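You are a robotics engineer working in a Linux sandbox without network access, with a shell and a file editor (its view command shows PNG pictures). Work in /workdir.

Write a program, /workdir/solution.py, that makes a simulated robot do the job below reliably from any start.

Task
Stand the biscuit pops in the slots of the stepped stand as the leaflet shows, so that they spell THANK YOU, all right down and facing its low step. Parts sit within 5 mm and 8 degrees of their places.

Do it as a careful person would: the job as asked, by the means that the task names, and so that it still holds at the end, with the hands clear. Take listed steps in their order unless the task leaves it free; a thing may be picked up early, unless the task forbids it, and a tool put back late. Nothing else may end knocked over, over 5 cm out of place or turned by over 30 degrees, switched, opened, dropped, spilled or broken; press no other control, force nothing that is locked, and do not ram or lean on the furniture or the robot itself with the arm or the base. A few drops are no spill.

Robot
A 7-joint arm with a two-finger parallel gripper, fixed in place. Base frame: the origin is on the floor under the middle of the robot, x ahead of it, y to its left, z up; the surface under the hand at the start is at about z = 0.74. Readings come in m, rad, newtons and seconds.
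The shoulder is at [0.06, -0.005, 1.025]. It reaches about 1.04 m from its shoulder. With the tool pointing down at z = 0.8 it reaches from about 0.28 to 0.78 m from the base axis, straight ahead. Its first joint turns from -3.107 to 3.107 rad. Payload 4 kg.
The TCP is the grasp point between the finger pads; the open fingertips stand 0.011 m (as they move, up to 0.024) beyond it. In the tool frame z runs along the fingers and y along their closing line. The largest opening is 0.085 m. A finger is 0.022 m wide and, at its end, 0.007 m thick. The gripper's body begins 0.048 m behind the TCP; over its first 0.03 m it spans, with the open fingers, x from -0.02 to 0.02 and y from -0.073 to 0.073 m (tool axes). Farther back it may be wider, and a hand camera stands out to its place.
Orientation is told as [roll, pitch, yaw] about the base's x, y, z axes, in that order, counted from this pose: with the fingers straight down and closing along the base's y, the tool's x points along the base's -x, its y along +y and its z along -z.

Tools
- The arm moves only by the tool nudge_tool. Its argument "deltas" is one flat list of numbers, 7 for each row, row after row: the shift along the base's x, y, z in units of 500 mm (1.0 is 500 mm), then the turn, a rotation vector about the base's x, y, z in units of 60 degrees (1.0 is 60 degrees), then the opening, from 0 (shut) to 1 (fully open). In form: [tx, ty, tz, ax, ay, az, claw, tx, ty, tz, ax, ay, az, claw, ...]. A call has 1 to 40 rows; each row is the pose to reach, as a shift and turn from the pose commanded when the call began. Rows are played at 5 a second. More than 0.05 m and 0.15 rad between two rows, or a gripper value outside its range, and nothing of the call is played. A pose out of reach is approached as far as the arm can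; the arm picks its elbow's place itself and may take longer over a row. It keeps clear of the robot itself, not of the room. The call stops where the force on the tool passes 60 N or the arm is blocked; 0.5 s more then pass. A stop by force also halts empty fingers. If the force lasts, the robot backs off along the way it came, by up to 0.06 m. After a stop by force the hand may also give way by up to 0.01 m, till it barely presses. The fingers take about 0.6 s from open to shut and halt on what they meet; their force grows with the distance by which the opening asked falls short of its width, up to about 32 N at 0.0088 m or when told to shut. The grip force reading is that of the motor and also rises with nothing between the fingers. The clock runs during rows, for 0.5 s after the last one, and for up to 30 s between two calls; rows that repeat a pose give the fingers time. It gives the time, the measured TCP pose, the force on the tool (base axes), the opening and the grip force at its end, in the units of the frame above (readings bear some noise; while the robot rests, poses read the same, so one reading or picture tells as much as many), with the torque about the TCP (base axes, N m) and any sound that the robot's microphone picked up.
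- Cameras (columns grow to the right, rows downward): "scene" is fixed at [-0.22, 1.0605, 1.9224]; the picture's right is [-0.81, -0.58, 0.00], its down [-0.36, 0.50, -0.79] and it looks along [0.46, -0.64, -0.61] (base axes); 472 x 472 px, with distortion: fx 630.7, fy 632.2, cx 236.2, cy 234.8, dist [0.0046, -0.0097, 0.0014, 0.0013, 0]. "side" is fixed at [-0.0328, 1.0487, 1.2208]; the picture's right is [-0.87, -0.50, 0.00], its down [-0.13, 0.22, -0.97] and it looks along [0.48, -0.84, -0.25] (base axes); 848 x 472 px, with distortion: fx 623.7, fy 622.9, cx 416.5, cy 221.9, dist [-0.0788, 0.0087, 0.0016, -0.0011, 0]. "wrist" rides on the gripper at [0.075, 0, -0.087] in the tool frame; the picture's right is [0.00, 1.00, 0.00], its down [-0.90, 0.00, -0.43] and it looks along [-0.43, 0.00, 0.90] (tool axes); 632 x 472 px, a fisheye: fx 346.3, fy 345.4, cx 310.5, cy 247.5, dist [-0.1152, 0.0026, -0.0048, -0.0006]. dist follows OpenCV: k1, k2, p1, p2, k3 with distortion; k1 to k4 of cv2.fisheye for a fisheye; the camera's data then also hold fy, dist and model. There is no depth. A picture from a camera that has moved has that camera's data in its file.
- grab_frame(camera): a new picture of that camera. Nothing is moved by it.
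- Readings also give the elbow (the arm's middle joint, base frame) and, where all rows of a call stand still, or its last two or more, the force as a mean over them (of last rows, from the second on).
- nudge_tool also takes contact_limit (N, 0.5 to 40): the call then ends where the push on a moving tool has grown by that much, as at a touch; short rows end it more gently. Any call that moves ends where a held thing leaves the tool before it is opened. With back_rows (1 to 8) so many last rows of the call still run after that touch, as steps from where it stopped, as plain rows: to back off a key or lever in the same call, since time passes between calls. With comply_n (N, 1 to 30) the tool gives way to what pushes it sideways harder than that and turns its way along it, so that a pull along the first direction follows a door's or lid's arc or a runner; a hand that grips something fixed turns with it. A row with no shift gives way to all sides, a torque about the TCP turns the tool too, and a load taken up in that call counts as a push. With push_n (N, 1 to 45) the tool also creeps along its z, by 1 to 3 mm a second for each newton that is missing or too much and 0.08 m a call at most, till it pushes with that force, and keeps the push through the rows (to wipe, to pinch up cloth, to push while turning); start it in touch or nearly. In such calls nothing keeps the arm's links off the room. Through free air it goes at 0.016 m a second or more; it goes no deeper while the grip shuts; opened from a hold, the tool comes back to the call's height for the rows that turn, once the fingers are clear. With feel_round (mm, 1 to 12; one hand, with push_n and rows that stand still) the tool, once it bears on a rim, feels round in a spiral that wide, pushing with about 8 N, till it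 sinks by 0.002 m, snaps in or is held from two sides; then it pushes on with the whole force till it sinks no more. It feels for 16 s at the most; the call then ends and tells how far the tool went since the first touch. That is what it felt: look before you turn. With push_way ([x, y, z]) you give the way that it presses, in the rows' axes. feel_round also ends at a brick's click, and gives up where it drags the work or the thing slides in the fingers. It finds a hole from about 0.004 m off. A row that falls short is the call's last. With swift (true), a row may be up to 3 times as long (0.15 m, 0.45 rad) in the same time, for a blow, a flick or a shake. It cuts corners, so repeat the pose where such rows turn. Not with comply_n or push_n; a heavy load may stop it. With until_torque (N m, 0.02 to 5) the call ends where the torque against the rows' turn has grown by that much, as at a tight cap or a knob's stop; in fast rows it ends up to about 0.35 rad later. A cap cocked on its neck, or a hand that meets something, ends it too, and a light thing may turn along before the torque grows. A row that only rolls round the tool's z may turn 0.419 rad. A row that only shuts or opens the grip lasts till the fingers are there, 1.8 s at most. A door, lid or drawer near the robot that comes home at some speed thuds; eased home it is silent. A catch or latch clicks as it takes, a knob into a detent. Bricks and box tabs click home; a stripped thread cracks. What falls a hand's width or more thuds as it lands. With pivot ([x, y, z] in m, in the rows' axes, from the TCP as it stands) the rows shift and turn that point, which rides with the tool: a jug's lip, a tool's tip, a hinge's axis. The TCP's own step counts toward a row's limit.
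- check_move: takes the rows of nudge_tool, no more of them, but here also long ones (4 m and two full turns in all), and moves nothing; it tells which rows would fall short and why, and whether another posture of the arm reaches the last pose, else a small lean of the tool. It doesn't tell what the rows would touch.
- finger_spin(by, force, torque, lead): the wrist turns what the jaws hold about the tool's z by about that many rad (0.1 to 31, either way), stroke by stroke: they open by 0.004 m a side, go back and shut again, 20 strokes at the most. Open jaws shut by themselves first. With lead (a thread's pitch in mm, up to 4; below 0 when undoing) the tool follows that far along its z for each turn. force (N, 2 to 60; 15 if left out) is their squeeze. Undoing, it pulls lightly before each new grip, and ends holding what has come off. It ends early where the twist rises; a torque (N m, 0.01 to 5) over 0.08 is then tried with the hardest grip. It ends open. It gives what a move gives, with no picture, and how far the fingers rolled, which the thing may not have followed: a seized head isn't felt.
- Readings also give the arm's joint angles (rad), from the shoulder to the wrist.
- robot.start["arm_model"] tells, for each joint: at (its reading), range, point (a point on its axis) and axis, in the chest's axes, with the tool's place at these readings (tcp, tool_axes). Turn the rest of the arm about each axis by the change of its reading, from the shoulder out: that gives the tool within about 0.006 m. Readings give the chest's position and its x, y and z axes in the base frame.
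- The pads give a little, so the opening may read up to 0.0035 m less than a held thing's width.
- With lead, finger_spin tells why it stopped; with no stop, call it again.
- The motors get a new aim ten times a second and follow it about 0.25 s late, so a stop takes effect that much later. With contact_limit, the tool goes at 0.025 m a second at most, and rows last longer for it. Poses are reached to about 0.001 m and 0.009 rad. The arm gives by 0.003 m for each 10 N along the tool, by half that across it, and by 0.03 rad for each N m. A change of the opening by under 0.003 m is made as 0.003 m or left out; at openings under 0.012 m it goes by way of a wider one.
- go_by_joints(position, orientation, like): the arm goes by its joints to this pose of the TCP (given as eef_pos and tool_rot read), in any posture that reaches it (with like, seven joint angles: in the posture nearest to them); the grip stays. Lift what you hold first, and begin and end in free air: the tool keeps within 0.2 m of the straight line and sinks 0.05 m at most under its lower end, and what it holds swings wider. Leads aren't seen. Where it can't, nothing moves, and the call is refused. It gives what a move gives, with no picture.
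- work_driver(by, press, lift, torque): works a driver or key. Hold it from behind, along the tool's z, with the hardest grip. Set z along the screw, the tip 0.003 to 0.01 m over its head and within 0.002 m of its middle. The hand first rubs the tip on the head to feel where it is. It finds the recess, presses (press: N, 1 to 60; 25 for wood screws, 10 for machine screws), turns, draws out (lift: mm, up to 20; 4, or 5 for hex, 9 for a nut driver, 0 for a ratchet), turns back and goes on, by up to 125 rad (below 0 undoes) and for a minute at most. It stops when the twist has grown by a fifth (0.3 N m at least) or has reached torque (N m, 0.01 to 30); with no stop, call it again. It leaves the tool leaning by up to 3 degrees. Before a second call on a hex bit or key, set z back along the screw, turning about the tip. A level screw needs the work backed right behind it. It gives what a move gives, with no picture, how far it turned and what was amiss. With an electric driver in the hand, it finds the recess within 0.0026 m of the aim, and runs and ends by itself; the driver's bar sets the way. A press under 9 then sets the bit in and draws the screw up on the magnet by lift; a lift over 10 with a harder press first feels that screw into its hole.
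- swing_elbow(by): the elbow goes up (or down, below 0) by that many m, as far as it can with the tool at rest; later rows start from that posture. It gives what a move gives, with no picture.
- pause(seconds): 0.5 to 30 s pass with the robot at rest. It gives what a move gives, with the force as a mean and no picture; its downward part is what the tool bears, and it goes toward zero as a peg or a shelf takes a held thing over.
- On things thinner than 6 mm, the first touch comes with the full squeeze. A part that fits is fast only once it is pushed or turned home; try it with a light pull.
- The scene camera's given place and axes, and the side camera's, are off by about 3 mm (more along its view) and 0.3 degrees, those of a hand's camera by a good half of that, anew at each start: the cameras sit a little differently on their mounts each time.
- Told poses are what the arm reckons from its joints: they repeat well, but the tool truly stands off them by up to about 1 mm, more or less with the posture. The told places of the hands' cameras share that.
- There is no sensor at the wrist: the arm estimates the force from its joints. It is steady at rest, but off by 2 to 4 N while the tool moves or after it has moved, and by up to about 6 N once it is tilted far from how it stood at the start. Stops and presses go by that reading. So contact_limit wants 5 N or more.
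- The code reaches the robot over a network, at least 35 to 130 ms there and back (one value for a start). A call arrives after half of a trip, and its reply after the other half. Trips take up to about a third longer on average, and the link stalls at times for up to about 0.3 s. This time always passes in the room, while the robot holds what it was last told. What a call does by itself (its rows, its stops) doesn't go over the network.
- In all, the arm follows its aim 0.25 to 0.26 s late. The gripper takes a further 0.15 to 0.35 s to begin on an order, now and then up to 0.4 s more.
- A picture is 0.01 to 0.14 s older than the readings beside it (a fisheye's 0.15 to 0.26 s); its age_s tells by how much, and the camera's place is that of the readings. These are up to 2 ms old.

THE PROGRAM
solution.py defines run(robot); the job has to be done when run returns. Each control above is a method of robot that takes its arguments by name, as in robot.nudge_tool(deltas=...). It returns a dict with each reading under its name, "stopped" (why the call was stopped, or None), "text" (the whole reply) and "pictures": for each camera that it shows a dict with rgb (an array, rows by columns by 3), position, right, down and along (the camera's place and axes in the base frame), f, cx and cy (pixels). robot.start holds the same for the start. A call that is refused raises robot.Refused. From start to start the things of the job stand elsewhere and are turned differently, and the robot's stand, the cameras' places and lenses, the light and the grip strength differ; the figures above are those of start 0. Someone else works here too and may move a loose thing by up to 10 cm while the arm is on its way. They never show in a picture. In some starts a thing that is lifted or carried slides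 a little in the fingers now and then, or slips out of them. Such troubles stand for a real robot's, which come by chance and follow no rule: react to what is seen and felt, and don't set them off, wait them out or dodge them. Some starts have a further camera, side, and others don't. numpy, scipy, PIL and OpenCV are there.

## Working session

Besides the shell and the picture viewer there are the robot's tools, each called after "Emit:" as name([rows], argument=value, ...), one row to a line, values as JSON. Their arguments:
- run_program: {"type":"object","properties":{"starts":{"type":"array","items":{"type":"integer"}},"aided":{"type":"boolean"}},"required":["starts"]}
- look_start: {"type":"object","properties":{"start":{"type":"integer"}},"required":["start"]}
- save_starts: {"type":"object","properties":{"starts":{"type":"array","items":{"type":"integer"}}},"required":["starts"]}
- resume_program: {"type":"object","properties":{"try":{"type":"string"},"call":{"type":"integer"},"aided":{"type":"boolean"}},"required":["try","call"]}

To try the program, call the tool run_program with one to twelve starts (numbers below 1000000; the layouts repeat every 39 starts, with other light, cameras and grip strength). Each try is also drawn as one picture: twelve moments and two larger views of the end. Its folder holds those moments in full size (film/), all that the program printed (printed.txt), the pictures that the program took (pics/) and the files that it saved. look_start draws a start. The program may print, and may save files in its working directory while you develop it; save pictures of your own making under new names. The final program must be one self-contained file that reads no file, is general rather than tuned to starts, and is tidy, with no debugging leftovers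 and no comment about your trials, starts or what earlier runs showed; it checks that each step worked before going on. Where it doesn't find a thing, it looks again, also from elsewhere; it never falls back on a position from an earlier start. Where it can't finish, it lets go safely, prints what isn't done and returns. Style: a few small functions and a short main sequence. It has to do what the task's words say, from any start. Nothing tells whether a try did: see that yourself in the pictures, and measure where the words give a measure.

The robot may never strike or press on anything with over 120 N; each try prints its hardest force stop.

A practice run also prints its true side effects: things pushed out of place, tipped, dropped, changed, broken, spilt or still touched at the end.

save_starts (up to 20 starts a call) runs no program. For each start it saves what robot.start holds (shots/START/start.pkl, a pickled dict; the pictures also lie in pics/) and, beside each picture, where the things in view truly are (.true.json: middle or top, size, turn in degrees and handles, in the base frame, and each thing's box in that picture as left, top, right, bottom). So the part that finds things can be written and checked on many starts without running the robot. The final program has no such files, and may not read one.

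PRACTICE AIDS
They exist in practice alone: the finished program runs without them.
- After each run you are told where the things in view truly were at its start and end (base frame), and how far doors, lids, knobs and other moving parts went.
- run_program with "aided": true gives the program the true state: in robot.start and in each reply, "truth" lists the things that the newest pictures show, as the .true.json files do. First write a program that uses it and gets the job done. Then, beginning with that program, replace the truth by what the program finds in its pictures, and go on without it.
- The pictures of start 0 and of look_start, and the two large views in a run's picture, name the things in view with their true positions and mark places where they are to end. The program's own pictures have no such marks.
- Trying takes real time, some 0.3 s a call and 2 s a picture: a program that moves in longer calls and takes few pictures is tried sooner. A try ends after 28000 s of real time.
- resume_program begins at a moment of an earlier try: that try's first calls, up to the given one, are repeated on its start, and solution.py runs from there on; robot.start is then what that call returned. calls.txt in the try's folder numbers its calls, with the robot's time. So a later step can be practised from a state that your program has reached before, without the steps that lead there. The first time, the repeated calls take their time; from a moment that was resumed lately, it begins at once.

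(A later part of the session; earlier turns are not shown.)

```bash
cd /workdir && cat tmp/main.py
```

```text
"""Stand the biscuit pops in the stepped stand so that they spell THANK YOU.

A place is [x, y, z, heading]; a thing's own axes are back, left and up, and a pop's origin is the
middle of its biscuit. A tool pose is [x, y, z, lean about x, lean about y, spin]. The spin stays
between 0 and a full turn, so the wrist never winds up. Things are found by fitting models of their
colour edges to the pictures of the hand camera.
"""
import cv2
import numpy as np
from numpy import pi, radians
from numpy.linalg import norm
from scipy.optimize import least_squares
from scipy.spatial.transform import Rotation

# ---------------------------------------------------------------- the job and its measures

MM = 0.001
UP = np.array([0.0, 0.0, 1.0])
TABLE, BLOCK_TOP = 0.74, 0.768
STICK, SEATED = 0.074, 0.052  # a biscuit's middle over its stick's tip, and over its slot's mouth
# The leaflet's steps, in order: how far back, how high, the slots' pitch, the pops from the left.
STEPS = [(0.05, 0.85, 0.080, ["teddy", "flower", "teddy"]),
         (0.00, 0.81, 0.054, ["T", "H", "A", "N", "K"]),
         (-0.05, 0.77, 0.054, ["heart", "Y", "O", "U", "heart"])]
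SLOTS = [(name, np.array([x, pitch * ((len(row) - 1) / 2 - i), z]))
         for x, z, pitch, row in STEPS for i, name in enumerate(row)]

HOME = np.array([0.42, 0, 1.08, 0, 0, pi / 2])
POSTURE = [0, 0.25, 0, 1.5, 0, 1.4, -1.57]
SHOULDER, WRIST, REACH = np.array([0.06, 0, 1.025]), 0.31, 0.722
CRUISE, LANE = 0.955, 0.12  # the hand travels this high, this far before the stand's middle
SLANT = radians(55)  # lean of the hand as it takes a lying pop to stand it up


class Trouble(Exception):
    """A step did not work."""


def axes(heading):
    """Back, left and up of a thing with this heading."""
    c, s = np.cos(heading), np.sin(heading)
    return np.array([[c, s, 0], [-s, c, 0], UP])


def at(place, offset):
    """The place that lies at an offset in another place's own axes."""
    return np.r_[place[:3] + np.asarray(offset) @ axes(place[3]), place[3]]


def offset_from(place, point):
    return axes(place[3]) @ (point[:3] - place[:3])


def lattice(place, span, step):
    """Places round a place: span and step are for back, left and heading."""
    ticks = [np.linspace(-s, s, 2 * round(s / d) + 1) for s, d in zip(span, step)]
    grid = np.stack(np.meshgrid(*ticks), -1).reshape(-1, 3)
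    return place + np.c_[grid[:, :2] @ axes(place[3])[:2], grid[:, 2]]


# ---------------------------------------------------------------- edge models
# A model has one row for each bit of edge: a point on either side and the change of tone between.
# They are drawn in mm, with outlines running anticlockwise.

def tone(rgb):
    """Colour and brightness on a log scale: steps in it don't depend on the light."""
    r, g, b = np.moveaxis(np.log(np.float32(rgb) + 6), -1, 0)
    return np.stack([r - g, b - g, 0.133 * (r + g + b)], -1)


def edge(path, inner, outer, colours, spacing=3):
    path = np.array(path, float)
    length = np.r_[0, np.cumsum(norm(np.diff(path, axis=0), axis=1))]
    ticks = np.linspace(0, length[-1], round(length[-1] / spacing) + 1)
    knots = np.stack([np.interp(ticks, length, column) for column in path.T], 1)
    middle, ahead = (knots[1:] + knots[:-1]) / 2, np.diff(knots, axis=0)
    out = ahead[:, ::-1] * [1, -1] / norm(ahead, axis=1)[:, None]
    contrast = np.tile(tone(colours[0]) - tone(colours[1]), (len(out), 1))
    return np.c_[middle + inner * out, middle + outer * out, contrast]


def stroke(path, width, colours, spacing=3):
    return np.r_[edge(path, 0, width, colours, spacing), edge(path, 0, -width, colours, spacing)]


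def drawn(origin, plane, *edges):
    rows = np.concatenate(edges)
    return np.c_[(origin + rows[:, :2] @ plane) * MM, (origin + rows[:, 2:4] @ plane) * MM, rows[:, 4:]]


def ring(rx, ry=None, x=0, y=0, start=0):
    angle = np.linspace(start, 2 * pi, 49)
    return np.c_[x + rx * np.cos(angle), y + (ry or rx) * np.sin(angle)]


def mirrored(*half):
    return np.r_[np.array(half), np.array(half[-2::-1]) * [-1, 1]]


WHITE, GREY, BLACK, CREAM = (200, 200, 200), (140, 140, 140), (55, 55, 55), (225, 205, 180)
WOOD, SHADE, BIRCH, GOLD = (190, 150, 105), (135, 105, 75), (185, 145, 100), (170, 145, 90)
BISCUIT, FUR, YELLOW, PURPLE = (205, 150, 90), (185, 140, 105), (195, 170, 60), (145, 110, 175)
PINK, GREEN, INK, ROSE = (200, 105, 130), (120, 165, 120), (95, 35, 55), (130, 85, 100)
FLAT, FRONT, SIDE = np.array([[(0, -1, 0), (1, 0, 0)], [(0, -1, 0), UP], [(1, 0, 0), UP]])
HEART = mirrored((0, -20.5), (17.5, -2.5), (22, 6), (22, 12.5), (17.5, 18.5), (11, 20.5), (4.5, 17.5), (0, 12.5))
TEDDY = mirrored((0, -21), (16, -21), (21, -16), (22, -11), (19, -5), (12.5, 1), (15.5, 8), (16, 19), (12, 23),
                 (8, 20.5), (0, 21))
FLOWER = ring(1) * (19 + 1.7 * np.cos(np.linspace(0, 12 * pi, 49)))[:, None]
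LETTERS = {"T": [[(-8, 10), (8, 10)], [(0, 9), (0, -10.5)]],
           "H": [[(-7.3, 10.5), (-7.3, -10.5)], [(7.3, 10.5), (7.3, -10.5)], [(-4.5, 0), (4.5, 0)]],
           "A": [[(-8.3, -11), (0, 11), (8.3, -11)], [(-3.5, -3.5), (3.5, -3.5)]],
           "N": [[(-7.3, -10.5), (-7.3, 10.5), (7.3, -10.5), (7.3, 10.5)]],
           "K": [[(-6.8, 10.5), (-6.8, -10.5)], [(7.2, 10.5), (-5, 0), (7.2, -10.5)]],
           "Y": [[(-8.5, 10.5), (0, 0), (8.5, 10.5)], [(0, 0), (0, -10.5)]],
           "O": [ring(8.8, 10)],
           "U": [[(-7.5, 10.5), *ring(7.5, y=-2.8, start=pi), (7.5, 10.5)]]}


def decoration(name):
    """The rim of a pop's icing, and the marks that are piped on it."""
    if name == "teddy":
        eyes = [edge(ring(1, x=x, y=12), -1, 2, (BLACK, FUR), 1) for x in (-7.3, 7.3)]
        muzzle = edge(ring(5.4, y=5), -1.5, 1.5, (CREAM, FUR))
        belly = edge(HEART * 0.28 - [0, 10.5], -1.5, 1.5, (PINK, FUR), 1.5)
        return edge(TEDDY * 0.9, -1.5, 1.5, (FUR, BISCUIT)), [*eyes, muzzle, belly]
    if name == "flower":
        return edge(FLOWER, -2, 2, (YELLOW, BISCUIT)), [edge(ring(5.5), -2, 2, (WHITE, YELLOW), 2)]
    if name == "heart":
        return edge(HEART, -2, 2, (PURPLE, BISCUIT)), []
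    icing = GREEN if name in "YOU" else PINK
    return edge(ring(19.6), -2, 2, (icing, BISCUIT), 4), [stroke(line, 3, (INK, icing)) for line in LETTERS[name]]


def standing_pop(name):
    rim, marks = decoration(name)
    return np.concatenate([drawn((-4.8, 0, 0), FRONT, rim)] + [drawn((-6.8, 0, 0), FRONT, mark) for mark in marks])


def lying_pop(name, face_up):
    """A pop that lies flat, head to the back; the origin is on the table under its biscuit."""
    stick = edge([(-4.75, -26), (-4.75, -72), (4.75, -72), (4.75, -26)], -2, 2, (BIRCH, SHADE), 4)
    if face_up:
        rim, marks = decoration(name)
        return np.r_[drawn((0, 0, 9), FLAT, rim, *marks)[::2], drawn((0, 0, 4), FLAT, stick)]
    outline = {"teddy": TEDDY, "heart": HEART * 1.03, "flower": FLOWER * 1.05}.get(name, ring(21.5))
    return np.r_[drawn((0, 0, 10), FLAT, edge(outline, -2, 2, (BISCUIT, SHADE), 4)), drawn((0, 0, 8), FLAT, stick)]


def stand_step(x, z):
    """The pink stripe on a step's riser, and the ends of its tread."""
    stripe = stroke([(-138, 0), (138, 0)], 14, (ROSE, WHITE), 20)
    ends = [edge([(140 * s, -20 * s), (140 * s, 20 * s)], -5, 5, (WHITE, WOOD), 6) for s in (1, -1)]
    return np.r_[drawn((x - 25, 0, z - 11.5), FRONT, stripe), drawn((x, 0, z), FLAT, *ends)]


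FACES = {name: standing_pop(name) for name, _ in SLOTS}
STAND = np.concatenate([stand_step(x / MM, z / MM) for x, z, _, _ in STEPS])
RIM = drawn((0, 0, 0.5), FLAT, edge(mirrored((0, -4.4), (7, -4.4), (8.3, -3), (8.3, 3), (7, 4.4), (0, 4.4)),
                                    0, 2.5, (GOLD, WHITE), 1.5))
# A stick's tip as the hand camera sees it, from above and from the stick's right.
TIP = np.r_[drawn((0, 0, 0), SIDE, stroke([(0, 0), (0, 16)], 2.5, (BIRCH, GREY), 4)),
            drawn((0, 5.4, 4.7), FLAT, edge([(0, 0.4), (0, -0.4)], -2, 2, (BIRCH, GREY), 0.2))]


# ---------------------------------------------------------------- seeing

class View:
    """A picture of the hand camera. mount is how far the camera sits off its told place and axes."""

    def __init__(self, picture, mount):
        self.picture, self.mount = picture, mount
        self.tones = tone(cv2.GaussianBlur(np.float32(picture["rgb"]), (0, 0), 0.8))

    def pixels(self, points):
        p = self.picture
        told = np.array([p["right"], p["down"], p["along"]])
        origin = (p["position"] + self.mount[:3] @ told).astype(points.dtype)
        frame = (Rotation.from_rotvec(self.mount[3:]).as_matrix() @ told).astype(points.dtype)
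        x, y, z = np.moveaxis((points - origin) @ frame.T, -1, 0)
        radius = np.hypot(x, y) + 1e-9
        angle = np.arctan2(radius, z)
        scale = angle * np.polyval(np.r_[p["dist"][3::-1], 1].astype(points.dtype), angle * angle) / radius
        return p["cx"] + p["f"] * x * scale, p["cy"] + p["fy"] * y * scale

    def tones_at(self, points, places):
        (x, y, z), c, s = points.T, np.cos(places[:, 3:]), np.sin(places[:, 3:])
        points = places[:, None, :3] + np.stack(np.broadcast_arrays(c * x - s * y, s * x + c * y, z), -1)
        u, v = self.pixels(points)
        return cv2.remap(self.tones, np.float32(u), np.float32(v), cv2.INTER_LINEAR, borderMode=cv2.BORDER_REPLICATE)

    def scores(self, model, places):
        """How well the picture shows a model's edges at each place, from -1 to 1."""
        inner, outer, contrast = np.split(np.float32(model), 3, axis=1)
        size, scores = norm(contrast, axis=1), []
        for part in np.array_split(np.float32(places), len(places) // 1000 + 1):
            step = self.tones_at(inner, part) - self.tones_at(outer, part)
            strength = np.sqrt(np.einsum("nmc,nmc->nm", step, step) + (size / 2) ** 2)
            scores.append((np.einsum("nmc,mc->nm", step, contrast) / strength / size).mean(1))
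        return np.concatenate(scores)

    def fit(self, model, place, span, step):
        """The best place of a model within a span, and its score."""
        span, step = np.array(span), np.array(step)
        for _ in range(5):
            places = lattice(place, span, step)
            scores = self.scores(model, places)
            place, span, step = places[scores.argmax()], step * (span > 0), step / 2
        return place, scores.max()

    def stand(self, guess, span):
        return self.fit(STAND, guess, (span, 1.5 * span, radians(30)), (6 * MM, 10 * MM, radians(2.5)))

    def rim(self, guess, span=7 * MM):
        return self.fit(RIM, guess, (span, span, 0), (MM, MM, 1))

    def pops(self, centre, span):
        """Name and place of each pop that stands within a span, with its face this way."""
        step = (3 * MM, 3 * MM, radians(15))
        places, found = lattice(centre, (*span, radians(30)), step), []
        scores = np.max([self.scores(face, places) for face in FACES.values()], 0)
        while scores.max() > 0.3:
            guess = places[scores.argmax()]
            fits = {name: self.fit(face, guess, step, step) for name, face in FACES.items()}
            name = max(fits, key=lambda name: fits[name][1])
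            if fits[name][1] > 0.42:
                found.append((name, fits[name][0]))
            scores[norm(places[:, :2] - guess[:2], axis=1) < 0.035] = 0
        return found

    def lying(self, name, centre, span):
        """Place of a pop that lies within a span and whether its face is up, or None."""
        for face_up, least in ((True, 0.48), (False, 0.45)):
            place, score = self.fit(lying_pop(name, face_up), centre, (*span, pi), (4 * MM, 4 * MM, radians(6)))
            if score > least:
                return place, face_up
        return None

    def shows(self, name, place):
        return any(seen == name and norm(pop[:2] - place[:2]) < 8 * MM for seen, pop in self.pops(place, (6 * MM, 3 * MM)))


def calibrate(views, stand):
    """The stand's exact place and the camera's mount, from the slots' rims in opposite views."""
    rims = [(view, slot, *view.rim(at(stand, slot))) for view in views for _, slot in SLOTS]
    rims = [(view, slot, view.pixels(rim[:3])) for view, slot, rim, score in rims if score > 0.25]
    if len(rims) < 10:
        raise Trouble("too few of the stand's slots are in sight")

    def misfit(x):
        for view in views:
            view.mount = x[3:]
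        place = np.insert(x[:3], 2, 0)
        misses = [np.subtract(view.pixels(at(place, slot)[:3]), pixel) for view, slot, pixel in rims]
        return np.r_[np.ravel(misses) / 0.5, x[3:6] / 0.002, x[6:] / 0.004]

    x = least_squares(misfit, np.r_[np.delete(stand, 2), np.zeros(6)], loss="soft_l1", x_scale=MM).x
    return np.insert(x[:3], 2, 0), x[3:]


# ---------------------------------------------------------------- tool poses

def pose(position, axis, spin):
    """The pose in which axis points from the fingers to the wrist."""
    hinge = np.cross(UP, axis)
    lean = hinge * np.arctan2(norm(hinge), axis[2]) / max(norm(hinge), 1e-9)
    return np.r_[position[:3], lean[:2], spin]


def attitude(pose):
    return Rotation.from_rotvec([*pose[3:5], 0]) * Rotation.from_rotvec([0, 0, pose[5]])


def raised(pose, height):
    return pose + np.r_[0, 0, height, 0, 0, 0]


def face_grip(pop, side, tilt=0.0):
    """Fingers on both faces of a biscuit, from above; side 1 puts the camera and the tilt to its right."""
    axis = np.array([0, -side * np.sin(tilt), np.cos(tilt)]) @ axes(pop[3])
    return pose(pop[:3] + 0.028 * axis, axis, pop[3] + pi - side * pi / 2)


def stick_grip(base, head, normal, slant, spin):
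    """Fingers on both edges of a stick, with their lowest corner in the plane that the pop lay on."""
    axis = np.sin(slant) * head + np.cos(slant) * normal
    across = np.cos(slant) * head - np.sin(slant) * normal
    return pose(base[:3] - 0.041 * head + 0.024 * axis - 0.011 * across, axis, spin)


def overreach(pose):
    return max(0, norm(pose[:3] + WRIST * attitude(pose).apply(UP) - SHOULDER) - REACH)


def before(pop, side, distance=0.11, height=0.035):
    """A pose for looking at a pop's face, tilted as far as the arm's reach needs."""
    poses = [face_grip(at(pop, (-distance, 0, height)), side, tilt) for tilt in radians(range(0, 31, 2))]
    return min(poses, key=overreach)


def inward(place):
    return 1 if place[1] > 0 else -1


# ---------------------------------------------------------------- the arm

class Arm:
    def __init__(self, robot):
        self.robot, self.state = robot, robot.start
        self.gap, self.mount = 0.022, np.zeros(6)
        self.aim = np.r_[np.zeros(5), pi + pi * np.sign(self.state["joint angles"][6])]
        self.aim = self.measured()

    def measured(self):
        rotation = Rotation.from_euler("xyz", self.state["tool_rot"])
        leaning = pose(np.array(self.state["eef_pos"]), rotation.apply(UP), self.aim[5])
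        return leaning + np.r_[np.zeros(5), (attitude(leaning).inv() * rotation).as_rotvec()[2]]

    def unwind(self):
        """Go home in a posture that leaves every joint room."""
        try:
            self.state = self.robot.go_by_joints(position=HOME[:3].tolist(), orientation=[0, 0, HOME[5]], like=POSTURE)
            self.aim = HOME
            self.aim = self.measured()
        except self.robot.Refused:
            self.move(HOME)

    def move(self, *way, step=0.04, rest=2, **options):
        """Go through some poses in straight lines; tell whether the hand got there."""
        rows = [self.aim]
        for goal in way:
            change = goal - rows[-1]
            count = int(max(norm(change[:3]) / step, norm(change[3:]) / 0.135)) + 1
            rows.extend(np.linspace(rows[-1], goal, count + 1)[1:])
        rows = rows[1:] + rest * rows[-1:]
        for first in range(0, len(rows), 20):
            part, undo = rows[first:first + 20], attitude(self.aim).inv()
            deltas = [np.r_[(row - self.aim)[:3] / 0.5, (attitude(row) * undo).as_rotvec() / radians(60), self.gap / 0.085]
                      for row in part]
            self.state = self.robot.nudge_tool(deltas=np.ravel(deltas).tolist(), **options)
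            self.aim = part[-1]
            miss = self.measured() - self.aim
            if self.state["stopped"] or norm(miss[:3]) > 4 * MM or norm(miss[3:]) > 0.05:
                self.aim = self.measured()
                return False
        return True

    def go(self, *way, **options):
        if not self.move(*way, **options):
            raise Trouble(self.state["stopped"] or "a pose is out of reach")

    def feel(self, goal, step=2 * MM):
        """Creep to a pose, stopping at a touch; tell how far above it the hand ended."""
        self.move(goal, step=step, rest=0, contact_limit=7)
        return self.aim[2] - goal[2]

    def fingers(self, gap):
        self.gap = gap
        self.move(rest=3)

    def holding(self):
        return self.gap < 0.01 and self.state["grip_force"] > 2

    def squeeze(self):
        """Close by small steps: a full squeeze would break a biscuit."""
        for gap in (7, 6, 5, 4):
            self.fingers(gap * MM)
            if self.state["grip_force"] > 14:
                break
        if not self.holding():
            raise Trouble("the fingers closed on nothing")

    def look(self):
        return View(self.robot.grab_frame(camera="wrist")["pictures"]["wrist"], self.mount)


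# ---------------------------------------------------------------- the work

class Job:
    def __init__(self, robot):
        self.arm = Arm(robot)
        self.stand = np.array([0.62, 0, 0, 0])  # the middle of the reach, where the search begins
        self.pops = []  # name and place of the pops that were seen in the blocks
        self.way_out = []  # the poses by which the pop in the hand was taken

    def in_lane(self, pose):
        """The nearest pose in the free lane before the stand."""
        inside = max(0, offset_from(self.stand, pose)[0] + LANE)
        return np.r_[pose[:2] - inside * axes(self.stand[3])[0, :2], max(pose[2], CRUISE), pose[3:]]

    def route(self, goal):
        start, end = (raised(p, max(0, 0.88 - p[2])) for p in (self.arm.aim, goal))
        return start, self.in_lane(start), self.in_lane(end), end, goal

    def look_from(self, pose):
        self.arm.go(*self.route(pose))
        return self.arm.look()

    def seat(self, slot):
        return at(self.stand, slot + SEATED * UP)

    def find_stand(self):
        side = np.sign(pi - self.arm.aim[5])
        for x, y in ((0.40, 0), (0.36, 0.15), (0.36, -0.15), (0.46, 0)):
            self.arm.go(np.array([x, y, 1.08, 0, -0.3, pi - side * pi / 2]))
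            stand, score = self.arm.look().stand(np.array([0.62, y, 0, 0]), 0.17)
            if score > 0.35:
                self.stand = stand
                return
        raise Trouble("the stand is not in sight")

    def prepare(self):
        self.arm.unwind()
        self.find_stand()
        views = [self.look_from(face_grip(at(self.stand, (-LANE, 0, 0.925)), side)) for side in (1, -1)]
        self.stand, self.arm.mount = calibrate(views, self.stand)
        for centre in self.survey_places()[:2]:
            self.note_pops(self.look_from(before(centre, inward(centre), 0.18, 0.13)), centre, (0.12, 0.16))

    def survey_places(self):
        return [np.array([x, self.stand[1] + y * side, BLOCK_TOP + SEATED, 0])
                for y in (0.29, 0.4) for x in (0.62, 0.53, 0.7) for side in (-1, 1)]

    def note_pops(self, view, centre, span):
        """Replace what is known of the pops in an area by what a picture shows."""
        kept = [(name, pop) for name, pop in self.pops if any(abs(offset_from(centre, pop)[:2]) > np.add(span, 0.01))]
        found = [(name, pop) for name, pop in view.pops(centre, span)
                 if any(abs(offset_from(self.stand, pop)[:2]) > (0.075, 0.14))]
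        self.pops = kept + found
        return found

    def find_standing(self, name):
        """Go before a pop of this name in a block and give its place, or None if there is none."""
        for centre in [None, *self.survey_places()]:
            if centre is not None:
                self.note_pops(self.look_from(before(centre, inward(centre), 0.18, 0.13)), centre, (0.12, 0.16))
            for guess in [pop for seen, pop in self.pops if seen == name]:
                for seen, pop in self.note_pops(self.look_from(before(guess, inward(guess))), guess, (0.012, 0.012)):
                    if seen == name:
                        return pop
        return None

    def look_down(self, name, centre):
        """Look closely at a pop that should lie about here."""
        above = face_grip(np.r_[centre[:2], 0.87, 0], inward(centre))
        return self.look_from(above).lying(name, centre, (0.02, 0.02))

    def find_lying(self, name):
        """Place of a pop of this name that lies on the table, and whether its face is up."""
        for x in (0.40, 0.60):
            for y in (0, 0.24, -0.24, 0.48, -0.48):
                centre = np.array([x, y, TABLE, 0])
                view = self.look_from(before(np.r_[x, y, 0.97, 0], inward(centre), 0.2 * (x > 0.5), 0))
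                glimpse = view.lying(name, centre, (0.16, 0.14))
                found = glimpse and self.look_down(name, glimpse[0])
                if found:
                    return found
        raise Trouble(f"no {name} pop is in sight")

    def find_slot(self, slot, grip):
        """From the lane, see just where a slot is; find the stand anew if it has been moved."""
        for _ in range(3):
            view = self.look_from(self.in_lane(grip(self.seat(slot))))
            stand, _ = view.stand(self.stand, 0.1)
            rim, score = view.rim(at(self.stand, slot))
            if score > 0.25 and norm(stand[:2] - self.stand[:2]) < 0.015:
                self.stand = self.stand + rim - at(self.stand, slot)
                return
            self.find_stand()
        raise Trouble("the slot is not in sight")

    def choose_grip(self, pop, slot, turn):
        """Side and tilt that keep the carry within reach and the camera off the top row."""
        top_row = [self.seat(top)[:3] for _, top in SLOTS[:3]]

        def cost(choice):
            side, tilt = choice
            grip, put = face_grip(pop, side * turn, tilt), face_grip(self.seat(slot), side, tilt)
            camera = grip[:3] + attitude(grip).apply([-0.075, 0, 0.087])
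            crowding = max(0, 0.075 - norm(top_row - camera, axis=1).min())
            strain = max(map(overreach, [*self.lift_path(grip, pop), raised(put, 0.04)]))
            return tilt + 100 * (strain + crowding) + 0.01 * (side != inward(pop))

        return min(((side, tilt) for side in (1, -1) for tilt in radians(range(0, 27, 2))), key=cost)

    @staticmethod
    def lift_path(grip, pop):
        free = raised(grip, 0.035)
        return [free, np.r_[grip[:2] - 0.03 * axes(pop[3])[0, :2], max(free[2], CRUISE), grip[3:]]]

    def pick_up(self, *way_out):
        self.arm.squeeze()
        self.way_out = [self.arm.aim, *way_out]
        self.arm.go(way_out[0], step=0.012, rest=0)
        self.arm.go(*way_out[1:], rest=1)
        if not self.arm.holding():
            raise Trouble("the pop slipped out")

    def put_down(self, grip, *way_out):
        self.arm.move(*self.route(way_out[-1]), *way_out[::-1])
        self.arm.feel(grip)
        self.arm.fingers(0.022)
        self.arm.move(way_out[0])

    def insert(self, slot, side, tilt):
        """Steer the held stick into its slot by sight, and let go once it is felt to be down."""
        self.find_slot(slot, lambda seat: face_grip(seat, side, tilt))
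        seat = self.seat(slot)
        ready = at(seat, (-0.015, 0, 0.04))
        for _ in range(3):
            self.arm.go(face_grip(ready, side, tilt))
            if not self.arm.holding():
                raise Trouble("the pop slipped out")
            due = at(ready, -STICK * UP) + [0, 0, 0, pi * (side < 0)]
            tip, score = self.arm.look().fit(TIP, due, (6 * MM, 8 * MM, 0), (0.5 * MM, MM, 1))
            # A tip that seems off toward the camera may as well hang lower, so only half of that counts.
            back, left, _ = offset_from(ready, tip) if score > 0.25 else (2 * MM, 0, 0)
            goal = face_grip(at(seat, (-back, -left / 2, MM)), side, tilt)
            self.arm.go(raised(goal, 0.039), rest=1)
            if self.arm.feel(goal) < 0.012 + max(0, -side * left):
                self.arm.fingers(0.018)
                self.arm.go(raised(goal, 0.035), before(seat, side))
                return
            self.arm.go(raised(goal, 0.039), step=0.012, rest=0)
        raise Trouble("the stick does not go into its slot")

    def transfer(self, pop, slot, turn=1):
        """Take a standing pop by its faces and set it in a slot; turn -1 turns it round on the way."""
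        side, tilt = self.choose_grip(pop, slot, turn)
        grip = face_grip(pop, side * turn, tilt)
        approach = face_grip(at(pop, (-0.11, 0, 0.035)), side * turn, tilt)
        self.arm.gap = 0.022
        self.arm.go(*self.route(approach)[4 * int(norm(approach - self.arm.aim) < 0.6):], raised(grip, 0.035))
        if self.arm.feel(grip, step=5 * MM) > 3 * MM:
            raise Trouble("something is in the fingers' way")
        self.pops = [(name, other) for name, other in self.pops if other is not pop]
        self.pick_up(*self.lift_path(grip, pop))
        self.insert(slot, side, tilt)

    def take_lying(self, pop, slant, spin):
        """Take a lying pop by its stick, with the fingertips just over the table."""
        grip = stick_grip(pop, axes(pop[3])[0], UP, slant, spin)
        self.arm.gap = 0.022
        self.arm.go(*self.route(raised(grip, 0.02)))
        if self.arm.feel(raised(grip, -6 * MM), step=1.5 * MM) > 11 * MM:
            raise Trouble("something is in the fingers' way")
        self.arm.go(raised(self.arm.aim, 1.2 * MM))
        self.pick_up(raised(grip, 0.03))

    def rescue(self, name, slot):
        """Bring a fallen pop to a free spot, and from there stand it up in its slot."""
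        pop, _ = self.find_lying(name)
        side = -inward(at(self.stand, slot) - np.r_[0, at(self.stand, slot)[0] * np.tan(self.stand[3]), 0, 0])
        spot = np.array([0.38, 0, TABLE, pi - side * pi / 2])
        spin = (pop[3] - pi / 2) % pi + pi / 2
        self.take_lying(pop, 0, spin)
        grip = stick_grip(spot, axes(spot[3])[0], UP, 0, (spot[3] + spin - pop[3]) % (2 * pi))
        self.put_down(raised(grip, MM), raised(grip, 0.02))
        self.find_slot(slot, lambda seat: face_grip(seat, side))
        found = self.look_down(name, spot)
        if not found:
            raise Trouble(f"the {name} pop is not where it was laid")
        pop, face_up = found
        self.take_lying(pop, SLANT, pop[3] % (2 * pi))
        base = at(self.seat(slot), (2.5 * MM if face_up else 6.5 * MM, 0, 6 * MM))
        goal = stick_grip(base, UP, -axes(base[3])[0], SLANT, base[3] + pi - side * pi)
        self.arm.go(*self.route(raised(goal, 0.028)))
        if self.arm.feel(goal) > 6 * MM:
            raise Trouble("the stick does not go into its slot")
        self.arm.fingers(0.022)
        self.arm.go(goal + np.r_[0.07 * attitude(goal).apply(UP), 0, 0, 0])
        self.withdraw()
        if not face_up:
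            self.transfer(self.seat(slot), slot, turn=-1)

    def is_set(self, name, slot):
        """Whether the pop stands right down in its slot, seen from here or else from close by."""
        seat = self.seat(slot)
        return self.arm.look().shows(name, seat) or any(
            self.look_from(before(seat, side)).shows(name, seat) for side in (1, -1))

    def withdraw(self):
        """Put back what the hand still holds, and go home."""
        held = self.arm.holding()
        self.arm.fingers(self.arm.gap if held else 0.022)
        self.arm.move(raised(self.arm.aim, 0.035))
        if held:
            self.put_down(*self.way_out)
        self.arm.move(*self.route(HOME))
        self.arm.unwind()

    def fill(self, name, slot):
        for attempt in range(4):
            try:
                if attempt and self.is_set(name, slot):
                    return
                pop = self.find_standing(name)
                if pop is None:
                    self.rescue(name, slot)
                else:
                    self.transfer(pop, slot)
                if self.is_set(name, slot):
                    return
            except Trouble as trouble:
                print(f"{name}: {trouble}")
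                self.withdraw()


def run(robot):
    job = Job(robot)
    try:
        job.prepare()
        for name, slot in SLOTS:
            job.fill(name, slot)
        view = job.look_from(before(job.seat(SLOTS[5][1]), 1, 0.2, 0.12))
        missing = [name for name, slot in SLOTS if not (view.shows(name, job.seat(slot)) or job.is_set(name, slot))]
        print("Not in place: " + ", ".join(missing) if missing else "All pops stand in their slots.")
    except Trouble as trouble:
        print(f"The job is not done: {trouble}")
    job.withdraw()
```

```bash
cd /workdir && cat tmp/dev.py && cat tmp/load.py tmp/mont.py && ls runs | tail -30
```

```text
# ======== practice wrapper ========
import pickle as _pk, builtins as _bi, time as _tm, sys as _sys
_f=open('out.txt','w')
def _log(*a): _bi.print(*a,file=_f,flush=True)
def print(*a): _log('PRINT',*a); _bi.print(f'[{_R.t:.0f}s]',*a)
np.set_printoptions(precision=4,suppress=True,linewidth=200)
class _Rob:
    def __init__(s,r): s.r=r; s.start=r.start; s.Refused=r.Refused; s.log=[]; s.t=0; s.n=0; s.truth=r.start.get('truth',[]); s.state=r.start; s.hook=None
    def call(s,name,**k):
        if s.hook: k=s.hook(name,k) or k
        o=getattr(s.r,name)(**k); s.n+=1
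        if 'time' in o: s.t=o['time']; s.state=o
        if o.get('truth'): s.truth=o['truth']
        return o
    def nudge_tool(s,**k):
        o=s.call('nudge_tool',**k)
        _log(f'  #{s.n} t{o["time"]}',_sys._getframe(2).f_code.co_name,len(k['deltas'])//7,'p',o['eef_pos'],'F',o['force'],'o',o['opening'],o['grip_force'],'j',np.round(o['joint angles'],2).tolist(),o['stopped'] or '', 'THUD' if 'thud' in o['text'] else '')
        return o
    def go_by_joints(s,**k):
        try: o=s.call('go_by_joints',**k)
        except s.Refused as e: _log('REFUSED',e); raise
        _log(f'  #{s.n} t{o["time"]} joints',o['eef_pos'],o['stopped']); return o
    def grab_frame(s,**k):
        o=s.call('grab_frame',**k); c=dict(o['pictures']['wrist']); c['rgb']=cv2.imencode('.png',c['rgb'])[1]
        fr=_sys._getframe(2); tag=fr.f_code.co_name+' '+fr.f_back.f_code.co_name
        s.log.append(dict(tag=tag,n=s.n,cam=c,truth=o.get('truth'),mount=_J.arm.mount.copy(),stand=_J.stand.copy(),state={a:b for a,b in s.state.items() if a not in('truth','pictures','arm_model')}))
        _log(f'  #{s.n} PIC {len(s.log)-1}',tag); return o
def _near(p,kind='biscuit'):
    T=[t for t in _R.truth if kind in t['name']]
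    return min(T,key=lambda t:norm(np.array(t['centre'])-p[:3])) if T else None
def _wrap(cls,name,post):
    f=getattr(cls,name)
    def g(*a,**k):
        r=f(*a,**k); post(r,*a,**k); return r
    setattr(cls,name,g)
def _fit(r,v,model,place,span,step):
    if model is TIP:
        t=_near(r[0]+[0,0,.048,0]); 
        _log('TIP',round(float(r[1]),2),(offset_from(place,r[0])*1e3).round(1),'slide',t and round((place[2]-t['foot_top_z'][0])*1e3,1),t and t['tilt'],t and (offset_from(place,np.array(t['centre']))*1e3).round(1))
    elif model is STAND:
        t=_near(r[0],'stand'); _log('STAND',round(float(r[1]),2),r[0],t and (t['centre'],t['yaw']+90))
    elif model is RIM and _sys._getframe(3).f_code.co_name=='find_slot': _log('RIM',round(float(r[1]),2),(offset_from(place,r[0])*1e3).round(1))
    elif span[2]>3: _log('LYING',round(float(r[1]),2),r[0])
def _pops(r,v,c,span):
    out=[]
    for n,p in r:
        t=_near(p-[0,0,.026,0]); s=float(v.scores(FACES[n],p[None])[0])
        out.append(f'{n}:{s:.2f}'+(f"({t['name'].replace(' biscuit pop','').replace('letter ','')},{(offset_from(p,np.array(t['centre']))[:2]*1e3).round(1)},{np.degrees(p[3])-t['yaw']-90:.0f},tilt{t['tilt']})" if t else f'{(offset_from(c,p)[:2]*1e3).round(1)}'))
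    _log('POPS',span,*out)
_wrap(View,'fit',_fit); _wrap(View,'pops',_pops)
_wrap(Arm,'feel',lambda r,a,g,**k:_log('FEEL',_sys._getframe(2).f_code.co_name,round(r*1e3,1)))
_wrap(Job,'choose_grip',lambda r,*a:_log('GRIP',r[0],np.degrees(r[1]).round()))
def _mk(r,j,robot):
    global _J; _J=j
_wrap(Job,'__init__',_mk)
_run=run
def _dev(robot): _run(robot)
def run(robot):
    global _R; _R=_Rob(robot)
    try: _dev(_R)
    finally: _pk.dump(_R.log,open('log.pkl','wb'))
import pickle,cv2,glob,numpy as np
def load(d):
    L=pickle.load(open(d+'/log.pkl','rb'))
    for e in L: e['cam']['rgb']=cv2.imdecode(e['cam']['rgb'],1)
    return L
def bgr(e): return np.ascontiguousarray(e['cam']['rgb'][...,::-1])
import sys,pickle,cv2,numpy as np
def mont(ims,out,cols=3,scale=1):
    h=max(i.shape[0] for i in ims);w=max(i.shape[1] for i in ims)
    ims=[cv2.copyMakeBorder(i,0,h-i.shape[0],0,w-i.shape[1],cv2.BORDER_CONSTANT) for i in ims]
    while len(ims)%cols: ims.append(np.zeros_like(ims[0]))
    m=np.vstack([np.hstack(ims[i:i+cols]) for i in range(0,len(ims),cols)])
    if scale!=1: m=cv2.resize(m,None,fx=scale,fy=scale,interpolation=cv2.INTER_CUBIC if scale>1 else cv2.INTER_AREA)
    cv2.imwrite(out,m)
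002_start1
004_start0
005_start0
006_start1
006_start30
007_start0
007_start1
007_start10
007_start13
008_start16
008_start17
008_start2
008_start3
008_start33
008_start35
008_start4
008_start5
008_start6
008_start7
009_start11
009_start26
009_start3
009_start4
009_start8
009_start9
010_start13
010_start26
010_start3
010_start4
```

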